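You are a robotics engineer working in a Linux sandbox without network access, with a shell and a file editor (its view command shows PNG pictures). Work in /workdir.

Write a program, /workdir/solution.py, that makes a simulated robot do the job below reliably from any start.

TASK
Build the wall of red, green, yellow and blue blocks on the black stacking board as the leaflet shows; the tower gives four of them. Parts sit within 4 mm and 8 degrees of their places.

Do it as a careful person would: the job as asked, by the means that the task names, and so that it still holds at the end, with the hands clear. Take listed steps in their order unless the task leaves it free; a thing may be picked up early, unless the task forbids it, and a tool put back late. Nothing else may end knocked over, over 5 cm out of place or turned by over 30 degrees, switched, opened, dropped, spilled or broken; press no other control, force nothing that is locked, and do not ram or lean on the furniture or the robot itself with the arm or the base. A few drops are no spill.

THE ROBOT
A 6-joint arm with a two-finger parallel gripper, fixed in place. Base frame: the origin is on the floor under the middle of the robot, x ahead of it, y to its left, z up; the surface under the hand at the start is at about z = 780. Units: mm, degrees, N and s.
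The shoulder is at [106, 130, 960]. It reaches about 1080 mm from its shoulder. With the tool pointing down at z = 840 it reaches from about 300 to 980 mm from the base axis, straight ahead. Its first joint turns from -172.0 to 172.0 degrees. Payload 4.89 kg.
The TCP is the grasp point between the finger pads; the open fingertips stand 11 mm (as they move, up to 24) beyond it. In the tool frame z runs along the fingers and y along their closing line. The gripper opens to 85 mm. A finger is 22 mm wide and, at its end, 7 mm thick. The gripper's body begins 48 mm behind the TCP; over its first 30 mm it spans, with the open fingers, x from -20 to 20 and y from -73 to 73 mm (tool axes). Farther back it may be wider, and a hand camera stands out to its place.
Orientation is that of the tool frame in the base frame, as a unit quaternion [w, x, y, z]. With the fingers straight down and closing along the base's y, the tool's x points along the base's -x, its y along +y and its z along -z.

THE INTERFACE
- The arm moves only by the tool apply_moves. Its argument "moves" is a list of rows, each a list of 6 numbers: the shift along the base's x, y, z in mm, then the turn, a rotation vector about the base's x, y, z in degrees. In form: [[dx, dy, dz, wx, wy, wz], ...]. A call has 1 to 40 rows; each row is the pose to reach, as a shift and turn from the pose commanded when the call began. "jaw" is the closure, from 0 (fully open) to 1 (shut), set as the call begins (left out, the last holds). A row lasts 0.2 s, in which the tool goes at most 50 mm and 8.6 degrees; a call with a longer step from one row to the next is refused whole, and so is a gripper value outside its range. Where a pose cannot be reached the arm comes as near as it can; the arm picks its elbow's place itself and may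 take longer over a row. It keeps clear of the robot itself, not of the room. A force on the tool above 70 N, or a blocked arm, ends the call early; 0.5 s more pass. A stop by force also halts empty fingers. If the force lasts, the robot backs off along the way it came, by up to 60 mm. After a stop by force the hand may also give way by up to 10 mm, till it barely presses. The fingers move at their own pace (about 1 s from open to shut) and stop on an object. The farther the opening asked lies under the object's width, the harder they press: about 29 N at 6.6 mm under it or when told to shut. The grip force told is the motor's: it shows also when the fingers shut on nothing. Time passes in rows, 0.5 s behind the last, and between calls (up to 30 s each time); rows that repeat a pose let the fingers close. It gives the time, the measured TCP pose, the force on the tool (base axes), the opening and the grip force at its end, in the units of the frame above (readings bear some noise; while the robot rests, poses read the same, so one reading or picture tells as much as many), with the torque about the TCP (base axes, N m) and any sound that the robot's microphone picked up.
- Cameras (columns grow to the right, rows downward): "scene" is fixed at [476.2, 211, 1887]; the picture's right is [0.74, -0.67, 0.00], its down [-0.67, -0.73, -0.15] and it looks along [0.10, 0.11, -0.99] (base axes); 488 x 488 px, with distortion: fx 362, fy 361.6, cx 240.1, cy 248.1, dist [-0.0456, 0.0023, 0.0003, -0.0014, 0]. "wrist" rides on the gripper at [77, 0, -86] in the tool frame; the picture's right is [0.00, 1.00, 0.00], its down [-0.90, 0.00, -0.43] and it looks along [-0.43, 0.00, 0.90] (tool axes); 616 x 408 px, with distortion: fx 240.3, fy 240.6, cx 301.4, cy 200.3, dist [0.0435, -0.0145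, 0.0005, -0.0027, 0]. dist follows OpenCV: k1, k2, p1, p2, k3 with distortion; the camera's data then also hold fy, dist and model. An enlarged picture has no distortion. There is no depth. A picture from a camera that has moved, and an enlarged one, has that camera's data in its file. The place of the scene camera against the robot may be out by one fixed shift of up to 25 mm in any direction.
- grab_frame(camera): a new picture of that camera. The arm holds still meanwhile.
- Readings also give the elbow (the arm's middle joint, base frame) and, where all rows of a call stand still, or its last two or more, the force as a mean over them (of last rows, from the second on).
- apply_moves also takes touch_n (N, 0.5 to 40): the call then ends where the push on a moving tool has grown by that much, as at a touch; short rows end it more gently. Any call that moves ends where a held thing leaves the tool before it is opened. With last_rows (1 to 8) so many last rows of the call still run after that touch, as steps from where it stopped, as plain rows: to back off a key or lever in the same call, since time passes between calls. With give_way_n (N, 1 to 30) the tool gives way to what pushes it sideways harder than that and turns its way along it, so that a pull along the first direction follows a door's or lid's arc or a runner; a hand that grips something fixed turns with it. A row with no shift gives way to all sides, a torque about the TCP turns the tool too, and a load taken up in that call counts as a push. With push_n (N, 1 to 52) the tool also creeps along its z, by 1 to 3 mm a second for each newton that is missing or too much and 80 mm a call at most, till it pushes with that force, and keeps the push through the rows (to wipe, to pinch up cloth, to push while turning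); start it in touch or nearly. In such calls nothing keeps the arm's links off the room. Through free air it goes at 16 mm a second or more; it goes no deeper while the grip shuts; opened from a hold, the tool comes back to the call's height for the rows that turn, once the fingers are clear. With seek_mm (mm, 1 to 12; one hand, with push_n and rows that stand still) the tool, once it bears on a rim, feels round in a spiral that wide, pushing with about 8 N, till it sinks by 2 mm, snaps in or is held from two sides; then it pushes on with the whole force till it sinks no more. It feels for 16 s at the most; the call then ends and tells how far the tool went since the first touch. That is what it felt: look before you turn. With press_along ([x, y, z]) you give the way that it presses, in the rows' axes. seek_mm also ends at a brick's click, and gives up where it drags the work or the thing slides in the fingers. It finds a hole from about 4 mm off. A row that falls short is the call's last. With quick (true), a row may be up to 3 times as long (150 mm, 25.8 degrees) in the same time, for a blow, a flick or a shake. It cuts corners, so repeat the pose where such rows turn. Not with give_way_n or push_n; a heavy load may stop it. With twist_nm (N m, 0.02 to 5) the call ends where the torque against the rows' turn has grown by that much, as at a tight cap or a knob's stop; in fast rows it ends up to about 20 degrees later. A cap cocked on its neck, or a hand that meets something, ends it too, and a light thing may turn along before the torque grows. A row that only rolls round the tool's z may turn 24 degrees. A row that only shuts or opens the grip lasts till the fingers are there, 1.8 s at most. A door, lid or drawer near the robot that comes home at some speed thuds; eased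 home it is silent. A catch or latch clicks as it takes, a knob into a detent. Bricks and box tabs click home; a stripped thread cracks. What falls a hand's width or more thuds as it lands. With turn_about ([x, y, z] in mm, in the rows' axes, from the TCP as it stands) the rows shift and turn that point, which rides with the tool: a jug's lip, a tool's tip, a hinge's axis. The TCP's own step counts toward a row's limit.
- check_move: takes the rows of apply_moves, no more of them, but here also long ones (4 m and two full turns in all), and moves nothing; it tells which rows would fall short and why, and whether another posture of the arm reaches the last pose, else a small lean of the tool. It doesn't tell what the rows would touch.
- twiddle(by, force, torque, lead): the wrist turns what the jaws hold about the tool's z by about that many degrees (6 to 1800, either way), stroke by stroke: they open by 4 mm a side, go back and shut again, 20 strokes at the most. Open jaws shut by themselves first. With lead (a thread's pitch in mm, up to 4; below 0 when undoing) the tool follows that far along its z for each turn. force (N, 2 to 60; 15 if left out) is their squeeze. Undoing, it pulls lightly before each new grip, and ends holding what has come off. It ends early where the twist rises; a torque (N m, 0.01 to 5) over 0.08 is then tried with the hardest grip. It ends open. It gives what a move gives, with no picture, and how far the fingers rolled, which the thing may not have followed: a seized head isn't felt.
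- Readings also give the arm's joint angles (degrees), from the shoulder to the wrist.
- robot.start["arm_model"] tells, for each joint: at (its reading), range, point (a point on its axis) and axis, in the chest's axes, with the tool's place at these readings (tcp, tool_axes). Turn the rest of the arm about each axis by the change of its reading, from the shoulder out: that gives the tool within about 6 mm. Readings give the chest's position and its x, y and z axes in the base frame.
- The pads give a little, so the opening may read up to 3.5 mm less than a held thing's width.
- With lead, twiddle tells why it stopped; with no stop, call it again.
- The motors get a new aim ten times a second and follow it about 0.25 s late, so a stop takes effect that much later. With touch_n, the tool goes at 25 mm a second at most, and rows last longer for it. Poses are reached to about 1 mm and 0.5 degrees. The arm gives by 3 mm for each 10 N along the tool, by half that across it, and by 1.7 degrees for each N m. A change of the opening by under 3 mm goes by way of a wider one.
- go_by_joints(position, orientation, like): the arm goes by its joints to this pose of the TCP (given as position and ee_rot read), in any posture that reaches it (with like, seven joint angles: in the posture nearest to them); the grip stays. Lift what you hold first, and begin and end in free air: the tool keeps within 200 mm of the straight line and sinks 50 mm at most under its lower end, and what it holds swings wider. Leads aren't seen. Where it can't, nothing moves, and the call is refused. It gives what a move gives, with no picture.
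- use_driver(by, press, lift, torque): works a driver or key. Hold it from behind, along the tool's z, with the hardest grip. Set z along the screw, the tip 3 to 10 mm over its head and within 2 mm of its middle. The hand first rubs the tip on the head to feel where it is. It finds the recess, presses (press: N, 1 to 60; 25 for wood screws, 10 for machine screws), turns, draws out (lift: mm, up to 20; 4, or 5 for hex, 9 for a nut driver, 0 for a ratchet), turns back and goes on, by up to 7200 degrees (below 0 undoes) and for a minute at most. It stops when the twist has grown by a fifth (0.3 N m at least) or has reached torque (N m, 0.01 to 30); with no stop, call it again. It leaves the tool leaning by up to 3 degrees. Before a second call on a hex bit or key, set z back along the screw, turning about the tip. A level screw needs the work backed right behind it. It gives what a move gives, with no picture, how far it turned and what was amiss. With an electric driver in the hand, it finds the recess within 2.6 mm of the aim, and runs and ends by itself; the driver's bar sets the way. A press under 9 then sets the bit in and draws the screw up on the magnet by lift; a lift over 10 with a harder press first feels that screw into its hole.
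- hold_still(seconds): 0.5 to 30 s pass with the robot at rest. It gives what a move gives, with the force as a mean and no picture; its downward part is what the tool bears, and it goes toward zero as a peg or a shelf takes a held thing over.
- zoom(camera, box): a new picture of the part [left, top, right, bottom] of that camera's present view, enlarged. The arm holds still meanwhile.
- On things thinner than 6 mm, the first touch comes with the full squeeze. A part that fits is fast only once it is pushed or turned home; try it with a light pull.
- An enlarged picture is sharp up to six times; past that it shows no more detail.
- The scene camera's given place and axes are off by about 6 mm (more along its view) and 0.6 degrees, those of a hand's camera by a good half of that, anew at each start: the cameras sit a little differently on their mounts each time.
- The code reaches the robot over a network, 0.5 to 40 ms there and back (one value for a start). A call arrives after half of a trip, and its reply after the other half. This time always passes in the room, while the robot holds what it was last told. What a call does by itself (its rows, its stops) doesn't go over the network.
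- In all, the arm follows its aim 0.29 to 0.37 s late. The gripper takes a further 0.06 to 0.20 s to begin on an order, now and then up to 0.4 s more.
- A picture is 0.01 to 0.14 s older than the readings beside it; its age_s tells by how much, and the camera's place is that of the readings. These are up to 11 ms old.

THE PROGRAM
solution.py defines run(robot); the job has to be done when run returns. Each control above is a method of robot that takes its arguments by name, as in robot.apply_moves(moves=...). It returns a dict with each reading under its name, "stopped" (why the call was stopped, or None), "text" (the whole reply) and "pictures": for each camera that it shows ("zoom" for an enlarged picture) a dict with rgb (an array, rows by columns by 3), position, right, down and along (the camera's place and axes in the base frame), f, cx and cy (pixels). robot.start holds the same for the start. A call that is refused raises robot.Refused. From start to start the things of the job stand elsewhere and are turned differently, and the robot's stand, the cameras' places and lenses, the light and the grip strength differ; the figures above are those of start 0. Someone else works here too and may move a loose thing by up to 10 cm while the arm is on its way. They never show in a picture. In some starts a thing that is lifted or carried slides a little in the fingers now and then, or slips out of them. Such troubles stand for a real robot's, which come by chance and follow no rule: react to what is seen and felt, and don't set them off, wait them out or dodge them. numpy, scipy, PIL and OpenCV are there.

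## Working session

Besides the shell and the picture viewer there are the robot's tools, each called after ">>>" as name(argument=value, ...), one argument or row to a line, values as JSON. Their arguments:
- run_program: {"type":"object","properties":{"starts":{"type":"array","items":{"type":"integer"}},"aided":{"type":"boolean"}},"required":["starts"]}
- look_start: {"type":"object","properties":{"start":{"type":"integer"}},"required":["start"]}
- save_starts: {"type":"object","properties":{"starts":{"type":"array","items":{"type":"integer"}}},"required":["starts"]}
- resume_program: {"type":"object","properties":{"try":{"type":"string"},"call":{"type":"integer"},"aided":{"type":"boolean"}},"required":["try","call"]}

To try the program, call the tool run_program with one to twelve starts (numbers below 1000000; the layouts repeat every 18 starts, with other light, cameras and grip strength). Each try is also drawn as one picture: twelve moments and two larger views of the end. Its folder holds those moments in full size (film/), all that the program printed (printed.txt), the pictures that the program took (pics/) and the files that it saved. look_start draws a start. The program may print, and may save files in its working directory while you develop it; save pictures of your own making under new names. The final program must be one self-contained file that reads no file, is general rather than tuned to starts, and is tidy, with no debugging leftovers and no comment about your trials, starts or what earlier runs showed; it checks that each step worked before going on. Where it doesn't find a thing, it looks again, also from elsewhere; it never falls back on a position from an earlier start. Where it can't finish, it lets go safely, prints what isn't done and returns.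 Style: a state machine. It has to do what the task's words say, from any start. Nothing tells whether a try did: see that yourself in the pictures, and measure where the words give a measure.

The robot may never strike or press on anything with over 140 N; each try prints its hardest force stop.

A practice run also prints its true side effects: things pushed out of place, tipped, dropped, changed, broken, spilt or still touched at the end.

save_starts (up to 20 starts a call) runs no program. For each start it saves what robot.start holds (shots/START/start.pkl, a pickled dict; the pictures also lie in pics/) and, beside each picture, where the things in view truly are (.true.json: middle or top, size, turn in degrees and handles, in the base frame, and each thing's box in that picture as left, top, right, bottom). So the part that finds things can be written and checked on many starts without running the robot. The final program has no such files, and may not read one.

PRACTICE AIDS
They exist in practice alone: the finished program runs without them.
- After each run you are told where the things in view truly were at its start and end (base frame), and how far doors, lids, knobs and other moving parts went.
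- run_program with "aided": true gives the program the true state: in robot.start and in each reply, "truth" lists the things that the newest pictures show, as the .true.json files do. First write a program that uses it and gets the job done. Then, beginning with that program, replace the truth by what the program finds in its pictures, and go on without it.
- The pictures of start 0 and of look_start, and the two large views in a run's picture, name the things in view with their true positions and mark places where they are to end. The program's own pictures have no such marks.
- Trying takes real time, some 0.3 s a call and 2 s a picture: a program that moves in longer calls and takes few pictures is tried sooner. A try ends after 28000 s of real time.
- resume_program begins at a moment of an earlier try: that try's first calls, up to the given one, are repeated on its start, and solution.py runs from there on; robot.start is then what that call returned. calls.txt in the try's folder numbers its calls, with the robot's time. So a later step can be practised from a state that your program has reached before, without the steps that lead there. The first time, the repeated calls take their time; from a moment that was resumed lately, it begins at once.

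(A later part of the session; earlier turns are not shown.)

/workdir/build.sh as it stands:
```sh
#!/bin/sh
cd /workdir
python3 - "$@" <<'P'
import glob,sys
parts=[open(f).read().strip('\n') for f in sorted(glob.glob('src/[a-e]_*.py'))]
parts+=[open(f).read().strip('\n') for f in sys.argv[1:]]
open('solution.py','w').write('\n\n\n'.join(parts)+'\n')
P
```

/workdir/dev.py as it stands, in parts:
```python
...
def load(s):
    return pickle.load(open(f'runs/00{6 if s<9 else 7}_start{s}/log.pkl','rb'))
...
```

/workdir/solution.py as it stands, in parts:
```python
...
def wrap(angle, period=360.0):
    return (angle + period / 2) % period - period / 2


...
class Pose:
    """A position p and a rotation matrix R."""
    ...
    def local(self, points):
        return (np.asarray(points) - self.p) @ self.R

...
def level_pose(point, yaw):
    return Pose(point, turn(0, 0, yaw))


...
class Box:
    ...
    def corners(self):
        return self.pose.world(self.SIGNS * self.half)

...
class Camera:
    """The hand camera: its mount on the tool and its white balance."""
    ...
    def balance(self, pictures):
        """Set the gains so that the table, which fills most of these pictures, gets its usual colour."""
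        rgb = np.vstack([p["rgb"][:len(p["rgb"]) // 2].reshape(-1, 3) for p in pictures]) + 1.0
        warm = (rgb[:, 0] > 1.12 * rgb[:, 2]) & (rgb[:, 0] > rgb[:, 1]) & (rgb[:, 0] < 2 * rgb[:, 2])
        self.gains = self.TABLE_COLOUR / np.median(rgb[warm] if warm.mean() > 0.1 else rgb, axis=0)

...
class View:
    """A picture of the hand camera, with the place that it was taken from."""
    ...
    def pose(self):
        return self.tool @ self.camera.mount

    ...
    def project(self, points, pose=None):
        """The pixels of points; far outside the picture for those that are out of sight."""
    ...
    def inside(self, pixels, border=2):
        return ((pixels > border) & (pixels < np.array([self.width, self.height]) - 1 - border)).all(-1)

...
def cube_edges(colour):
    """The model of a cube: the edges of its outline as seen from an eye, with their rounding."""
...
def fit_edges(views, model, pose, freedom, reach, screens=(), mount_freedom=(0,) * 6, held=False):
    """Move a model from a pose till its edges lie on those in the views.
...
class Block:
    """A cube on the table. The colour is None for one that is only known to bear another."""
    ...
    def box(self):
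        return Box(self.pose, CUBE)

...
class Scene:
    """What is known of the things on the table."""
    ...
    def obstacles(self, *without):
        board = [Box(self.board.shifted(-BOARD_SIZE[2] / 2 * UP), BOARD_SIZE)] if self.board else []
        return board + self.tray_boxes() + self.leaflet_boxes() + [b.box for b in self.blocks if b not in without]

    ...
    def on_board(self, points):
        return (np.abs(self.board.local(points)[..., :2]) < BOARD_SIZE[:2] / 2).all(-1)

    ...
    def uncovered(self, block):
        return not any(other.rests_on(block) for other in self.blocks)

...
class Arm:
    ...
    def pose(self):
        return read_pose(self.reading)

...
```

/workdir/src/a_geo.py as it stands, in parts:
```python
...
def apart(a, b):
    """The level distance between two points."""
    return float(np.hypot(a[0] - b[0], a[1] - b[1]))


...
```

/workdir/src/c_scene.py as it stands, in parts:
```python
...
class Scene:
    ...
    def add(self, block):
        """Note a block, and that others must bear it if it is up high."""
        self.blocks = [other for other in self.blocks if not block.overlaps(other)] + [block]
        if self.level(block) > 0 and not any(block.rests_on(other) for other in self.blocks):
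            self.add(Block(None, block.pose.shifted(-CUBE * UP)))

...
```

>>> run_program(
  starts=[2,3,8,12],
  aided=true,
)

```text
start 2: the program ran to its end; ended at 895 s after 583 calls; force stops 0; side effects: none; picture: runs/009_start2/film.png
truly, at the start (base frame, mm): stacking board middle [525.0, 384.0, 789.0], turned -129.0 degrees; green wooden block middle [391.0, 679.0, 797.0], turned -2.0 degrees; yellow wooden block middle [748.0, 26.0, 802.0], turned 64.0 degrees; blue wooden block middle [443.0, 731.0, 937.0], turned 17.0 degrees; red wooden block middle [443.0, 731.0, 902.0], turned 12.0 degrees; red wooden block middle [442.0, 731.0, 867.0], turned 10.0 degrees; green wooden block middle [350.0, 613.0, 797.0], turned -151.0 degrees; yellow wooden block middle [564.0, 174.0, 797.0], turned -167.0 degrees; blue wooden block middle [371.0, 403.0, 797.0], turned 77.0 degrees; red wooden block middle [443.0, 732.0, 832.0], turned 13.0 degrees; plain wooden block middle [443.0, 732.0, 797.0], turned 9.0 degrees
truly, at the end (base frame, mm): stacking board middle [525.0, 384.0, 789.0], turned -129.0 degrees; green wooden block middle [525.0, 384.0, 842.0], turned 141.0 degrees; yellow wooden block middle [493.0, 344.0, 842.0], turned 52.0 degrees; blue wooden block middle [510.0, 364.0, 807.0], turned -39.0 degrees; red wooden block middle [478.0, 325.0, 807.0], turned -39.0 degrees; red wooden block middle [556.0, 423.0, 842.0], turned 51.0 degrees; green wooden block middle [572.0, 443.0, 807.0], turned -129.0 degrees; yellow wooden block middle [541.0, 403.0, 807.0], turned -129.0 degrees; blue wooden block middle [398.0, 440.0, 797.0], turned -38.0 degrees; red wooden block middle [509.0, 364.0, 877.0], turned 51.0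 degrees
truly, parts that move: pendant enabling bar slides from 0 (shut) to 2 (open) mm: -0 at the start, -0 to -0 on the way, -0 at the end; green test key slides from 0 (shut) to 2 (open) mm: -0 at the start, -0 to -0 on the way, -0 at the end; tester power switch turns from -18 (shut) to 18 (open) degrees: -18 at the start, -18 to -18 on the way, -18 at the end
yellow block set in the wall; 1 in place
green block set in the wall; 2 in place
blue block set in the wall; 3 in place
red block set in the wall; 4 in place
yellow block set in the wall; 5 in place
green block set in the wall; 6 in place
red block set in the wall; 5 in place
red block set aside; 7 in place
red block set aside; 6 in place
red block set in the wall; 6 in place
red block set aside; 4 in place
green block set aside; 4 in place
red block set aside; 4 in place
green block set in the wall; 6 in place
red block set in the wall; 5 in place
red block set in the wall; 4 in place
blue block set aside; 7 in place
not done, still missing: blue in row 3

start 3: the program ran to its end; ended at 1594 s after 850 calls; force stops 0; side effects: none; picture: runs/009_start3/film.png
truly, at the start (base frame, mm): stacking board middle [542.0, 267.0, 789.0], turned -16.0 degrees; green wooden block middle [324.0, 663.0, 797.0], turned 83.0 degrees; yellow wooden block middle [845.0, 72.0, 802.0], turned -64.0 degrees; blue wooden block middle [459.0, 805.0, 937.0], turned 18.0 degrees; red wooden block middle [459.0, 805.0, 902.0], turned 13.0 degrees; red wooden block middle [459.0, 805.0, 867.0], turned 11.0 degrees; green wooden block middle [494.0, 737.0, 797.0], turned 144.0 degrees; yellow wooden block middle [782.0, 354.0, 797.0], turned 135.0 degrees; blue wooden block middle [494.0,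 473.0, 797.0], turned -93.0 degrees; red wooden block middle [460.0, 805.0, 832.0], turned 14.0 degrees; orange wooden block middle [759.0, 57.0, 802.0], turned 49.0 degrees; white wooden block middle [793.0, 111.0, 802.0], turned 61.0 degrees; block tray middle [831.0, 103.0, 793.0], turned 56.0 degrees
truly, at the end (base frame, mm): stacking board middle [542.0, 267.0, 789.0], turned -16.0 degrees; green wooden block middle [469.0, 286.0, 807.0], turned -15.0 degrees; yellow wooden block middle [518.0, 274.0, 807.0], turned -16.0 degrees; blue wooden block middle [566.0, 260.0, 807.0], turned -16.0 degrees; red wooden block middle [614.0, 246.0, 807.0], turned -105.0 degrees; red wooden block middle [549.0, 128.0, 797.0], turned 15.0 degrees; green wooden block middle [540.0, 267.0, 842.0], turned -105.0 degrees; yellow wooden block middle [590.0, 254.0, 842.0], turned -16.0 degrees; blue wooden block middle [443.0, 155.0, 797.0], turned -68.0 degrees; red wooden block middle [492.0, 280.0, 842.0], turned 165.0 degrees
truly, parts that move: pendant enabling bar slides from 0 (shut) to 2 (open) mm: -0 at the start, -0 to -0 on the way, -0 at the end; green test key slides from 0 (shut) to 2 (open) mm: -0 at the start, -0 to -0 on the way, -0 at the end; tester power switch turns from -18 (shut) to 18 (open) degrees: -18 at the start, -18 to -18 on the way, -18 at the end; pendant speed key slides from 0 (shut) to 2 (open) mm: -0 at the start, -0 to -0 on the way, -0 at the end
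blue block set in the wall; 1 in place
red block set in the wall; 2 in place
green block set in the wall; 3 in place
yellow block set in the wall; 4 in place
red block set aside; 4 in place
red block set aside; 3 in place
red block set in the wall; 5 in place
yellow block set aside; 4 in place
yellow block set in the wall; 4 in place
yellow block set aside; 4 in place
blue block set in the wall; 5 in place
yellow block set aside; 4 in place
yellow block set aside; 4 in place
yellow block set aside; 4 in place
yellow block set aside; 4 in place
yellow block set aside; 4 in place
yellow block set aside; 3 in place
yellow block set in the wall; 6 in place
green block set in the wall; 7 in place
red block set in the wall; 8 in place
blue block set in the wall; 3 in place
blue block set aside; 5 in place
red block set aside; 4 in place
red block set in the wall; 7 in place
red block set in the wall; 8 in place
blue block set in the wall; 3 in place
blue block set aside; 4 in place
red block set aside; 3 in place
red block set aside; 4 in place
green block set aside; 3 in place
yellow block set aside; 2 in place
red block set in the wall; 5 in place
yellow block set in the wall; 6 in place
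green block set in the wall; 7 in place
red block set in the wall; 8 in place
blue block set in the wall; 3 in place
blue block set aside; 7 in place
blue block set in the wall; 3 in place
blue block set aside; 7 in place
blue block set in the wall; 7 in place
blue block set aside; 7 in place
blue block set in the wall; 3 in place
blue block set aside; 8 in place
blue block set in the wall; 3 in place
red block set aside; 5 in place
blue block set aside; 4 in place
not done, still missing: green in row 1, red in row 2, green in row 2, blue in row 3, red in row 3

start 8: the program ran to its end; ended at 394 s after 203 calls; force stops 0; side effects: none; picture: runs/009_start8/film.png
truly, at the start (base frame, mm): stacking board middle [411.0, 280.0, 789.0], turned -29.0 degrees; green wooden block middle [290.0, 496.0, 797.0], turned 0.0 degrees; yellow wooden block middle [858.0, 42.0, 802.0], turned 52.0 degrees; blue wooden block middle [472.0, 779.0, 937.0], turned 58.0 degrees; red wooden block middle [472.0, 780.0, 902.0], turned 53.0 degrees; red wooden block middle [472.0, 779.0, 867.0], turned 51.0 degrees; green wooden block middle [460.0, 392.0, 797.0], turned 63.0 degrees; yellow wooden block middle [545.0, 178.0, 797.0], turned 148.0 degrees; blue wooden block middle [641.0, 347.0, 797.0], turned 178.0 degrees; red wooden block middle [472.0, 780.0, 832.0], turned 54.0 degrees
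truly, at the end (base frame, mm): stacking board middle [412.0, 280.0, 789.0], turned -28.0 degrees; green wooden block middle [345.0, 315.0, 807.0], turned 61.0 degrees; yellow wooden block middle [455.0, 256.0, 842.0], turned 61.0 degrees; blue wooden block middle [434.0, 267.0, 807.0], turned -28.0 degrees; red wooden block middle [477.0, 243.0, 807.0], turned 62.0 degrees; red wooden block middle [366.0, 304.0, 842.0], turned 61.0 degrees; green wooden block middle [410.0, 280.0, 842.0], turned 61.0 degrees; yellow wooden block middle [390.0, 292.0, 807.0], turned 151.0 degrees; blue wooden block middle [387.0, 294.0, 877.0], turned 151.0 degrees; red wooden block middle [433.0, 269.0, 877.0], turned 61.0 degrees
truly, parts that move: pendant enabling bar slides from 0 (shut) to 2 (open) mm: -0 at the start, -0 to -0 on the way, -0 at the end; pendant speed key slides from 0 (shut) to 2 (open) mm: -0 at the start, -0 to -0 on the way, -0 at the end
blue block set in the wall; 1 in place
red block set in the wall; 2 in place
yellow block set in the wall; 3 in place
green block set in the wall; 4 in place
red block set in the wall; 5 in place
green block set in the wall; 6 in place
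yellow block set in the wall; 7 in place
red block set in the wall; 6 in place
blue block set aside; 6 in place
blue block set in the wall; 3 in place
the wall is built

start 12: the program ran to its end; ended at 476 s after 249 calls; force stops 0; side effects: none; picture: runs/009_start12/film.png
truly, at the start (base frame, mm): stacking board middle [560.0, 374.0, 789.0], turned -48.0 degrees; green wooden block middle [446.0, 874.0, 797.0], turned -164.0 degrees; yellow wooden block middle [834.0, 108.0, 802.0], turned 179.0 degrees; blue wooden block middle [432.0, 758.0, 937.0], turned 45.0 degrees; red wooden block middle [433.0, 758.0, 902.0], turned 40.0 degrees; red wooden block middle [432.0, 758.0, 867.0], turned 38.0 degrees; green wooden block middle [381.0, 478.0, 797.0], turned -145.0 degrees; yellow wooden block middle [528.0, 265.0, 797.0], turned 93.0 degrees; blue wooden block middle [404.0, 380.0, 797.0], turned -141.0 degrees; red wooden block middle [433.0, 758.0, 832.0], turned 41.0 degrees
truly, at the end (base frame, mm): stacking board middle [560.0, 374.0, 789.0], turned -48.0 degrees; green wooden block middle [560.0, 375.0, 842.0], turned 133.0 degrees; yellow wooden block middle [592.0, 336.0, 842.0], turned 43.0 degrees; blue wooden block middle [545.0, 391.0, 877.0], turned -138.0 degrees; red wooden block middle [611.0, 318.0, 807.0], turned 42.0 degrees; red wooden block middle [525.0, 412.0, 842.0], turned 43.0 degrees; green wooden block middle [509.0, 430.0, 807.0], turned 133.0 degrees; yellow wooden block middle [543.0, 393.0, 807.0], turned 42.0 degrees; blue wooden block middle [576.0, 356.0, 807.0], turned 132.0 degrees; red wooden block middle [575.0, 356.0, 877.0], turned -138.0 degrees
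truly, parts that move: pendant enabling bar slides from 0 (shut) to 2 (open) mm: -0 at the start, -0 to -0 on the way, -0 at the end; tester power switch turns from -18 (shut) to 18 (open) degrees: -18 at the start, -18 to -18 on the way, -18 at the end
blue block set in the wall; 1 in place
yellow block set in the wall; 2 in place
green block set in the wall; 3 in place
blue block set aside; 3 in place
red block set in the wall; 4 in place
yellow block set in the wall; 5 in place
green block set aside; 3 in place
yellow block set aside; 2 in place
yellow block set in the wall; 5 in place
green block set in the wall; 6 in place
red block set in the wall; 7 in place
blue block set in the wall; 4 in place
red block set aside; 3 in place
red block set in the wall; 9 in place
the wall is built
```

```bash
cd /workdir; ls -la runs/009_*/log.pkl; cat > lg.py <<'E'
import pickle,glob,sys,time
import numpy as np,cv2
from PIL import Image
import solution
from solution import *
np.set_printoptions(precision=1, suppress=True, linewidth=200)
PP=lambda p: p and Pose(*p)
class Shot: pass
def shots(run):
    """all pictures of a run, with what was known"""
    start,log=pickle.load(open(f'runs/{run}/log.pkl','rb')); out=[]; read=start; truth=start.get('truth',[])
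    cam=Camera(start); known={}
    for i,(name,kw,r,info) in enumerate(log):
        if name=='apply_moves': read=r; continue
        s=Shot(); pic=dict(next(iter(r['pictures'].values()))); pic['rgb']=cv2.imdecode(pic['rgb'],1)
        s.pic,s.read,s.info,s.call,s.n,s.truth,s.cam,s.zoom=pic,read,info,i+1,len(out)+1,r.get('truth',[]),cam,name=='zoom'
        s.state=info['state']; s.next=log[min(i+1,len(log)-1)][3]; out.append(s)
    cam.balance([s.pic for s in out[:5]]); cam.mount=PP(log[-1][3]['mount'])
    return out
def view(s,held=None): return View(s.cam,s.pic,s.read,held)
def scene(s):
    sc=Scene(); sc.board,sc.tray,sc.leaflet=(PP(s.info[k]) for k in ('board','tray','leaflet'))
    for c,p,m in s.info['blocks']:
        b=Block(c,PP(p)); b.measured_from=m; sc.blocks.append(b)
    return sc
def tpose(t,dz=.5): return level_pose(np.array(t['centre'])+[0,0,dz],t.get('yaw') or 0)
def tblocks(s): return [Block(t['name'].split()[0],tpose(t)) for t in s.truth if 'wooden block' in t['name']]
def tboard(s): return next((tpose(t,9) for t in s.truth if t['name']=='stacking board'),None)
PAL={'red':(1,0,0),'orange':(1,.5,0),'yellow':(1,1,0),'green':(0,1,0),'blue':(0,0,1)}
def cmap(v): return sum(v.colours[c][...,None]*np.array(PAL[c]) for c in PAL)+.25*v.behind_gripper[...,None]
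def draw(v,blocks,im=None,z=1,at=None,r=100):
    im=(np.clip(v.rgb if im is None else im,0,1)*255).astype(np.uint8); im=cv2.resize(im,None,fx=z,fy=z,interpolation=cv2.INTER_CUBIC)
    for b in blocks:
        px=v.project(b.box.corners())
        if v.inside(px,-100).all(): cv2.polylines(im,[cv2.convexHull(np.rint(((px+.5)*z-.5)*16).astype(np.int32))],True,(255,0,255) if b.colour else (0,255,255),1,cv2.LINE_AA,4)
    if at is not None:
        c=np.clip(v.project(np.array(at,float)),r,[v.width-r,v.height-r]).astype(int)*z; im=im[c[1]-r*z:c[1]+r*z,c[0]-r*z:c[0]+r*z]
    return np.ascontiguousarray(im)
def sheet(ims,cols,out='tmp/a.png'):
    h=max(i.shape[0] for i in ims); w=max(i.shape[1] for i in ims); o=np.zeros((h*(-(-len(ims)//cols)),w*cols,3),np.uint8)
    for k,i in enumerate(ims): o[h*(k//cols):h*(k//cols)+i.shape[0],w*(k%cols):w*(k%cols)+i.shape[1]]=i
    Image.fromarray(o).save(out)
E
cat > t9.py <<'E'
from lg import *
for run in sys.argv[1:]:
    S=shots(run); res={}
    for s in S:
        if s.state in('carry','release','inspect') and tboard(s) and not s.zoom:
            tb=tboard(s); v=view(s,PP(s.next['held']) if s.state=='carry' else None)
            if np.linalg.norm(v.pose.p-tb.p)>330: continue
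            f=fit_edges([v],board_edges,tb,(5,5,0,0,0,2),5,[b.box for b in tblocks(s)])
            res.setdefault('board '+s.state,[]).append([*tb.local(f.pose.p)[:2],wrap(f.pose.yaw-tb.yaw),f.quality,f.samples])
            res.setdefault('stored board',[]).append([*tb.local(PP(s.next['board']).p)[:2],wrap(PP(s.next['board']).yaw-tb.yaw),0,0])
            sc=scene(s); sc.blocks=tblocks(s)
            for b in sc.blocks:
                if sc.on_board(b.pose.p) and b.pose.p[2]<890 and (s.state!='carry' or np.linalg.norm(b.pose.p-v.tool.p)>45):
                    t=b.pose; f=fit_edges([v],cube_edges(b.colour),t,(6,6,0,0,0,10),6,sc.obstacles(b))
                    if f.samples>=30: res.setdefault('block %s %s'%(s.state,'top' if sc.uncovered(b) else 'cov'),[]).append([*((f.pose.p-t.p)@tb.R)[:2],wrap(f.pose.yaw-t.yaw),f.quality,f.samples])
    print(run)
    for k,r in sorted(res.items()):
        r=np.array(r); print('  %-18s n=%3d mean'%(k,len(r)),r[:,:3].mean(0),'sd',r[:,:3].std(0),'max',abs(r[:,:3]).max(0),'q %.2f min %.2f'%(r[:,3].mean(),r[:,3].min()),'n %d'%r[:,4].mean())
E
./build.sh; python3 t9.py 009_start2 009_start3 009_start8 009_start12
```

```text
-rw-r--r-- 1 agent agent 24213182 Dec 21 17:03 runs/009_start12/log.pkl
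-rw-r--r-- 1 agent agent 76862704 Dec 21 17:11 runs/009_start2/log.pkl
-rw-r--r-- 1 agent agent 83216961 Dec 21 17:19 runs/009_start3/log.pkl
-rw-r--r-- 1 agent agent 22975374 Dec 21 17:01 runs/009_start8/log.pkl
009_start2
  block carry cov    n=  6 mean [-0.8  0.3  0.1] sd [0.3 0.2 0.4] max [1.1 0.5 0.7] q 0.96 min 0.78 n 34
  block carry top    n= 25 mean [-0.3 -0.1  0.6] sd [1.8 0.6 2.8] max [ 7.9  1.7 10.6] q 0.93 min 0.45 n 51
  block inspect cov  n=  6 mean [-0.5  0.3  0.2] sd [0.4 0.3 0.9] max [1.  0.7 1.3] q 1.00 min 1.00 n 40
  block inspect top  n= 23 mean [-0.2  0.2  0.2] sd [0.3 0.4 2. ] max [0.7 0.7 2.6] q 0.98 min 0.90 n 53
  block release cov  n=  7 mean [-0.9 -0.   1.5] sd [0.6 0.3 1.7] max [1.8 0.4 5.5] q 0.96 min 0.81 n 36
  block release top  n= 36 mean [-0.1  0.   0.6] sd [0.7 0.7 1.1] max [2.5 1.4 4.1] q 0.76 min 0.40 n 53
  board carry        n= 18 mean [-0.7  0.2  0.3] sd [0.5 0.2 0.1] max [1.7 0.7 0.4] q 0.96 min 0.81 n 69
  board inspect      n=  9 mean [-0.3  0.6  0.4] sd [0.1 0.1 0. ] max [0.4 0.7 0.4] q 1.00 min 1.00 n 109
  board release      n= 15 mean [-0.7  0.1  0.3] sd [0.4 0.2 0.1] max [1.6 0.5 0.4] q 0.98 min 0.88 n 99
  stored board       n= 42 mean [-0.3  0.3  0.4] sd [0. 0. 0.] max [0.3 0.3 0.4] q 0.00 min 0.00 n 0
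009_start3
  block carry cov    n= 28 mean [0.3 0.8 0.3] sd [0.4 0.6 0.7] max [1.5 2.2 2.5] q 0.98 min 0.84 n 34
  block carry top    n= 76 mean [-0.5  0.5  0.2] sd [1.4 0.7 0.9] max [6.7 3.  4.7] q 0.91 min 0.74 n 45
  block inspect cov  n= 35 mean [-0.5  0.4 -0. ] sd [0.5 0.7 2. ] max [1.3 2.5 8.9] q 0.98 min 0.69 n 35
  block inspect top  n= 72 mean [-0.7  0.6  0.5] sd [0.7 1.3 1.2] max [3.  5.  2.4] q 0.91 min 0.64 n 47
  block release cov  n= 31 mean [ 0.6  0.7 -0.1] sd [1.1 0.7 0.8] max [4.  2.7 1.7] q 0.94 min 0.58 n 35
  block release top  n= 79 mean [0.1 0.4 0.2] sd [0.6 0.7 0.7] max [2.5 2.9 2.2] q 0.86 min 0.50 n 49
  board carry        n= 54 mean [0.4 0.3 0.4] sd [0.5 0.5 0.1] max [1.5 1.5 0.6] q 0.99 min 0.94 n 69
  board inspect      n= 28 mean [-0.   0.1  0.4] sd [0.1 0.1 0. ] max [0.2 0.3 0.5] q 1.00 min 1.00 n 112
  board release      n= 45 mean [0.4 0.3 0.4] sd [0.5 0.5 0.1] max [1.4 1.3 0.6] q 1.00 min 0.96 n 97
  stored board       n=127 mean [-0.  -0.2  0.5] sd [0. 0. 0.] max [0.  0.2 0.5] q 0.00 min 0.00 n 0
009_start8
  block carry cov    n=  5 mean [0.  1.  1.1] sd [0.6 0.9 1.1] max [1.  2.2 3.2] q 0.93 min 0.73 n 33
  block carry top    n= 14 mean [-0.1  0.2  0.4] sd [0.7 0.6 0.6] max [2.2 2.2 1.7] q 0.91 min 0.68 n 51
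  block inspect cov  n=  5 mean [0.  0.  0.8] sd [0.4 0.2 1.7] max [0.7 0.3 2.6] q 0.99 min 0.96 n 36
  block inspect top  n=  4 mean [ 0.6 -0.3  0.6] sd [0.2 0.1 1.1] max [0.9 0.4 2. ] q 0.99 min 0.96 n 49
  block release cov  n=  5 mean [0.7 0.4 0.4] sd [0.4 0.6 0.5] max [1.1 1.6 1. ] q 0.91 min 0.58 n 36
  block release top  n= 23 mean [-0.  -0.   0.3] sd [0.5 0.6 0.8] max [1.6 1.7 3.2] q 0.84 min 0.47 n 54
  board carry        n= 11 mean [ 0.  -0.1 -0.5] sd [0.3 0.4 0.3] max [0.6 0.9 0.6] q 1.00 min 1.00 n 85
  board inspect      n=  2 mean [-0.2 -0.4 -0.6] sd [0. 0. 0.] max [0.2 0.4 0.7] q 1.00 min 1.00 n 106
  board release      n= 10 mean [-0.1 -0.2 -0.6] sd [0.3 0.3 0. ] max [0.4 0.7 0.7] q 1.00 min 1.00 n 117
  stored board       n= 23 mean [-0.8 -0.7 -0.7] sd [0.2 0.1 0.2] max [0.8 0.7 0.7] q 0.00 min 0.00 n 0
009_start12
  block carry cov    n=  5 mean [-2.7 -0.1 -0.8] sd [5.  0.2 0.7] max [12.6  0.4  1.7] q 0.99 min 0.93 n 33
  block carry top    n= 19 mean [-0.1 -0.1  0.3] sd [0.3 0.5 1.1] max [0.8 1.1 2.7] q 0.96 min 0.62 n 46
  block inspect cov  n=  6 mean [ 0.1 -0.1  0.4] sd [0.3 0.4 1.5] max [0.5 0.8 2. ] q 1.00 min 0.97 n 37
  block inspect top  n= 13 mean [-0.4  0.5 -0. ] sd [0.6 1.4 1.3] max [1.7 3.6 2.2] q 0.90 min 0.62 n 50
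  block release cov  n=  7 mean [ 1.  -0.2 -0.1] sd [1.  0.3 0.6] max [2.4 0.7 1.1] q 1.00 min 1.00 n 34
  block release top  n= 30 mean [-0.1 -0.   0.1] sd [0.4 0.5 0.7] max [0.8 1.  1.9] q 0.93 min 0.60 n 51
  board carry        n= 16 mean [ 0.2 -0.3  0.3] sd [0.8 0.3 0.1] max [3.1 0.6 0.4] q 0.93 min 0.00 n 65
  board inspect      n=  5 mean [-0.1 -0.5  0.4] sd [0.1 0.1 0. ] max [0.2 0.7 0.4] q 1.00 min 1.00 n 113
  board release      n= 14 mean [-0.3 -0.3  0.4] sd [0.3 0.3 0.1] max [0.8 0.7 0.5] q 1.00 min 0.97 n 107
  stored board       n= 35 mean [ 0.  -0.3  0.3] sd [0.9 0.  0. ] max [3.  0.4 0.4] q 0.00 min 0.00 n 0
```

```bash
cd /workdir && cat > t10.py <<'E'
from lg import *
ims=[]
for run in sys.argv[1:]:
    S=shots(run); n=0; seen=set()
    for s in S:
        if s.state in('carry','release','inspect') and tboard(s) and not s.zoom:
            v=view(s,PP(s.next['held']) if s.state=='carry' else None)
            sc=scene(s); sc.blocks=tblocks(s)
            for b in sc.blocks:
                if sc.on_board(b.pose.p) and b.pose.p[2]<890 and (s.state!='carry' or np.linalg.norm(b.pose.p-v.tool.p)>45) and np.linalg.norm(v.pose.p-b.pose.p)<300:
                    t=b.pose; f=fit_edges([v],cube_edges(b.colour),t,(6,6,0,0,0,10),6,sc.obstacles(b))
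                    key=(s.state,b.colour,t.p[2])
                    if f.samples>=30 and (f.quality<.55 or apart(f.pose.p,t.p)>2.6) and key not in seen and n<4:
                        seen.add(key); n+=1
                        a=draw(v,[Block(b.colour,f.pose)],z=3,at=t.p,r=50); cv2.putText(a,'%s %d %s %s q%.2f e%.1f'%(run[9:],s.n,s.state[:3],b.colour[:3],f.quality,apart(f.pose.p,t.p)),(2,14),0,.5,(255,255,255))
                        ims+=[a,draw(v,[],cmap(v),z=3,at=t.p,r=50)]
sheet(ims,6)
E
python3 t10.py 009_start2 009_start3 009_start8 009_start12
```

```text
(no output)
```

View /workdir/tmp/a.png

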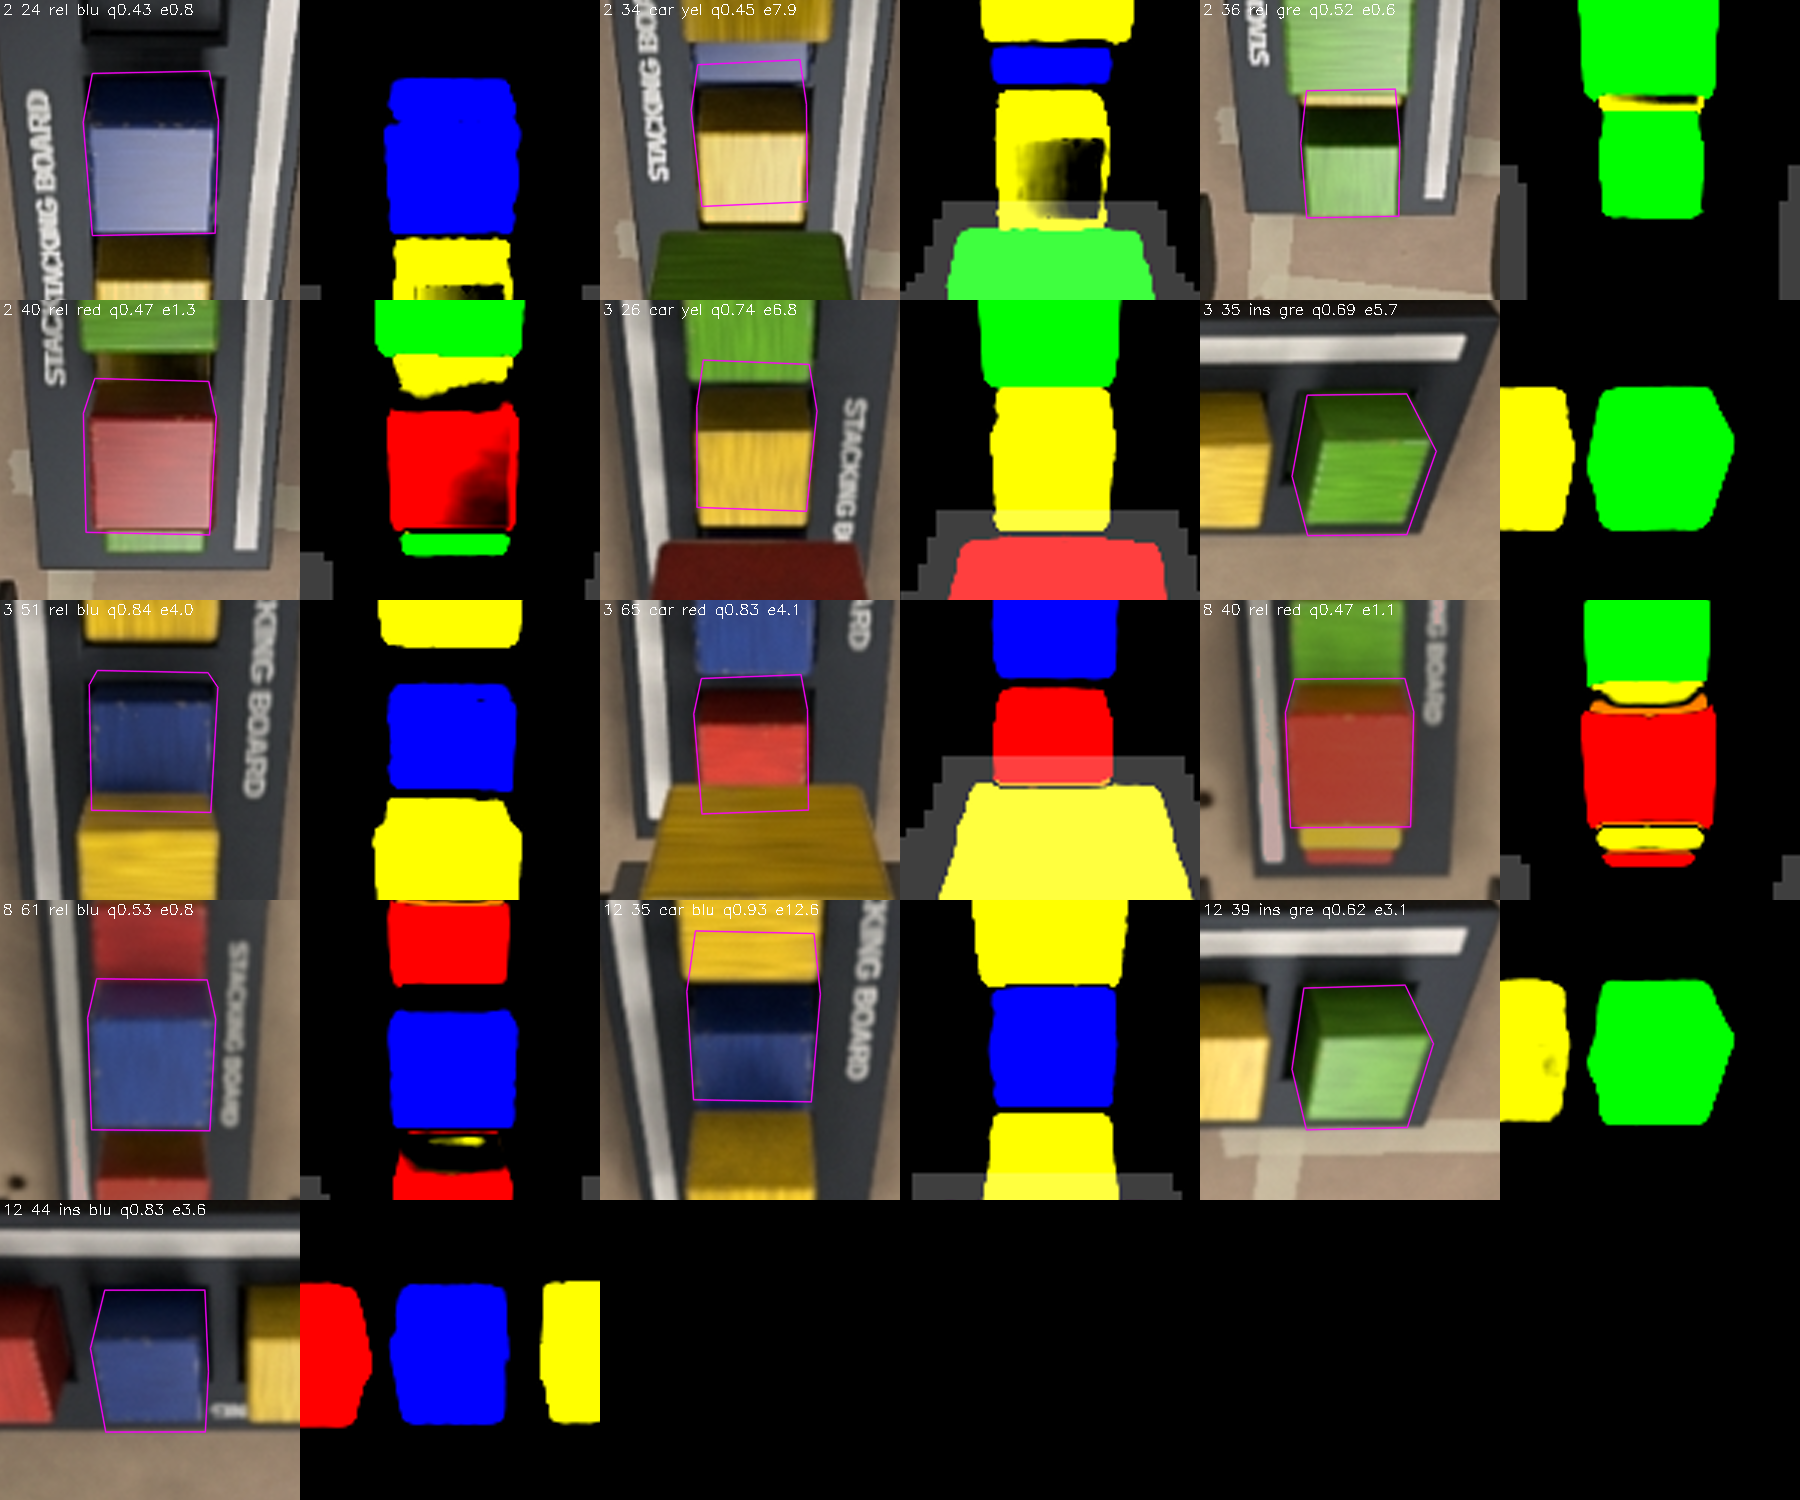

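```bash
cd /workdir && cat build.sh && wc -l src/*.py && cat src/a_geo.py
```

```text
#!/bin/sh
cd /workdir
python3 - "$@" <<'P'
import glob,sys
parts=[open(f).read().strip('\n') for f in sorted(glob.glob('src/[a-e]_*.py'))]
parts+=[open(f).read().strip('\n') for f in sys.argv[1:]]
open('solution.py','w').write('\n\n\n'.join(parts)+'\n')
P
  185 src/a_geo.py
  330 src/b_vision.py
  218 src/c_scene.py
  218 src/d_arm.py
  365 src/e_job.py
   86 src/z_dev.py
 1402 total
"""Build the leaflet's wall of nine blocks on the stacking board.

A state machine surveys the table with the hand camera, calibrates that camera on the board and
then fetches and sets one block after the other, row by row. Each block is measured before it is
gripped, in the fingers, and again in the wall. Units are mm, degrees and N.
"""
import itertools
from collections import namedtuple
from enum import Enum, auto

import cv2
import numpy as np
from scipy.spatial.transform import Rotation

# ---------------------------------------------------------------------------- the things

TABLE_Z = 780.0
CUBE = 35.0
CUBE_ROUNDING = 1.2
BOARD_SIZE = np.array([230.0, 90.0, 18.0])
STRIPE_SIZE, STRIPE_Y = (212.0, 8.4), -35.0
POCKET_PITCH, POCKET_DEPTH = 50.4, 8.0
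TRAY_SIZE, TRAY_WALL, TRAY_FLOOR = np.array([230.0, 150.0, 26.0]), 7.0, 5.0

# The leaflet's rows from the bottom up, each from left to right with the white stripe in front.
WALL = (("green", "yellow", "blue", "red"), ("red", "green", "yellow"), ("blue", "red"))
WALL_COLOURS = ("red", "green", "yellow", "blue")
Slot = namedtuple("Slot", "row x colour")
SLOTS = [Slot(row, (i - (len(colours) - 1) / 2) * POCKET_PITCH, colour)
         for row, colours in enumerate(WALL) for i, colour in enumerate(colours)]

# The leaflet's size and lean, and a sketch of its print (# ink, . paper, - some of both) to find it by.
LEAFLET_SIZE, LEAFLET_LEAN, LEAFLET_DEPTH = (420.0, 297.0), 27.0, 193.0
LEAFLET_PRINT = """
.--.---.---....---------....
.........---------------..-.
.-......----#-#-###----#--#.
...............----------...
...............--------.....
..-........###--------###-..
.-####---.-######-------#...
.--######--#######----##---.
......---..---####----#-##-.
...............------...--..
.....--.--......------.----.
.-...##-#-.......-----.----.
.............-..............
............####............
...####-...#####-..########-
...####-..-######-.########-
...---#...-#######-########-
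.-##----......--#-.--------.
-#######-...................
---------....---------------
""".split()

UP = np.array([0.0, 0.0, 1.0])
POINTING_DOWN = np.diag([-1.0, 1.0, -1.0])


# ---------------------------------------------------------------------------- geometry

def turn(*rotation_vector):
    return Rotation.from_rotvec(np.array(rotation_vector, float), degrees=True).as_matrix()


def rotation_vector(matrix):
    return Rotation.from_matrix(matrix).as_rotvec(degrees=True)


def wrap(angle, period=360.0):
    return (angle + period / 2) % period - period / 2


def unit(vector):
    return vector / np.linalg.norm(vector, axis=-1, keepdims=True)


def apart(a, b):
    """The level distance between two points."""
    return float(np.hypot(a[0] - b[0], a[1] - b[1]))


class Pose:
    """A position p and a rotation matrix R."""

    def __init__(self, p, R=np.eye(3)):
        self.p, self.R = np.array(p, float), np.array(R, float)

    def __matmul__(self, other):
        return Pose(self.world(other.p), self.R @ other.R)

    def inverse(self):
        return Pose(-self.R.T @ self.p, self.R.T)

    def world(self, points):
        return np.asarray(points) @ self.R.T + self.p

    def local(self, points):
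        return (np.asarray(points) - self.p) @ self.R

    def shifted(self, shift):
        return Pose(self.p + shift, self.R)

    def nudged(self, change):
        """This pose after a shift and a turn in its own axes."""
        return self @ Pose(change[:3], turn(*change[3:]))

    @property
    def yaw(self):
        return float(np.degrees(np.arctan2(self.R[1, 0] - self.R[0, 1], self.R[0, 0] + self.R[1, 1])))

    @property
    def tilt(self):
        return float(np.degrees(np.arccos(min(1.0, self.R[2, 2]))))


def angle_between(a, b):
    return float(np.linalg.norm(rotation_vector(a.R @ b.R.T)))


def level_pose(point, yaw):
    return Pose(point, turn(0, 0, yaw))


def tool_pose(point, yaw, lean=0.0):
    """The tool pointing down, turned by yaw and leaned about its closing line."""
    return Pose(point, turn(0, 0, yaw) @ POINTING_DOWN @ turn(0, lean, 0))


def upright(pose):
    """The same cube, with its axes renamed so that z is the one nearest to straight up."""
    namings = pose.R @ Rotation.create_group("O").as_matrix()
    return Pose(pose.p, max(namings, key=lambda R: R[2, 2] + 1e-3 * np.trace(R.T @ pose.R)))


class Box:
    SIGNS = np.array(list(itertools.product((-1, 1), repeat=3)))

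    def __init__(self, pose, size):
        self.pose, self.half = pose, np.ones(3) * size / 2

    @classmethod
    def spanning(cls, frame, corner, opposite):
        corner, opposite = np.array(corner, float), np.array(opposite, float)
        return cls(frame @ Pose((corner + opposite) / 2), np.abs(corner - opposite))

    def corners(self):
        return self.pose.world(self.SIGNS * self.half)

    def surface(self, spacing):
        """Points spread over the faces."""
        axes = [np.linspace(-h, h, int(np.ceil(2 * h / spacing)) + 1) for h in self.half]
        grid = np.stack(np.meshgrid(*axes), -1).reshape(-1, 3)
        return self.pose.world(grid[np.isclose(np.abs(grid), self.half).any(1)])

    def distance(self, points):
        """The distance of points from the box; below zero inside."""
        beyond = np.abs(self.pose.local(points)) - self.half
        return np.linalg.norm(np.maximum(beyond, 0), axis=-1) + np.minimum(beyond.max(-1), 0)

    def hides(self, eye, points, margin=0.0):
        """Whether the box, grown by margin, stands between the eye and each of the points."""
        origin = self.pose.local(eye)
        ray = self.pose.local(points) - origin + 1e-9
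        a, b = (-self.half - margin - origin) / ray, (self.half + margin - origin) / ray
        enters, leaves = np.minimum(a, b).max(-1), np.maximum(a, b).min(-1)
        return (enters < leaves) & (enters < 1) & (leaves > 0)


def fingertip(opening):
    """How far the fingertips stand beyond the TCP at this opening."""
    link = 57.0
    return 24.3 - link + np.sqrt(link ** 2 - (opening / 2 - 5.5) ** 2)


def gripper_boxes(tool, opening):
    """The gripper's body and, for each finger, its tip, pad, knuckle and links."""
    tip, pad = fingertip(opening), opening / 2
    boxes = [Box.spanning(tool, (-30, -40, -130), (30, 40, -60))]
    for side in (-1, 1):
        for width, inner, outer, start, end in ((11, pad, pad + 7.5, 0, 12), (11, pad, pad + 13, 12, 38),
                                                (15, pad + 2, pad + 31, 38, 58), (20, pad, 73, 58, 100)):
            boxes.append(Box.spanning(tool, (-width, side * inner, tip - end), (width, side * outer, tip - start)))
    return boxes
```

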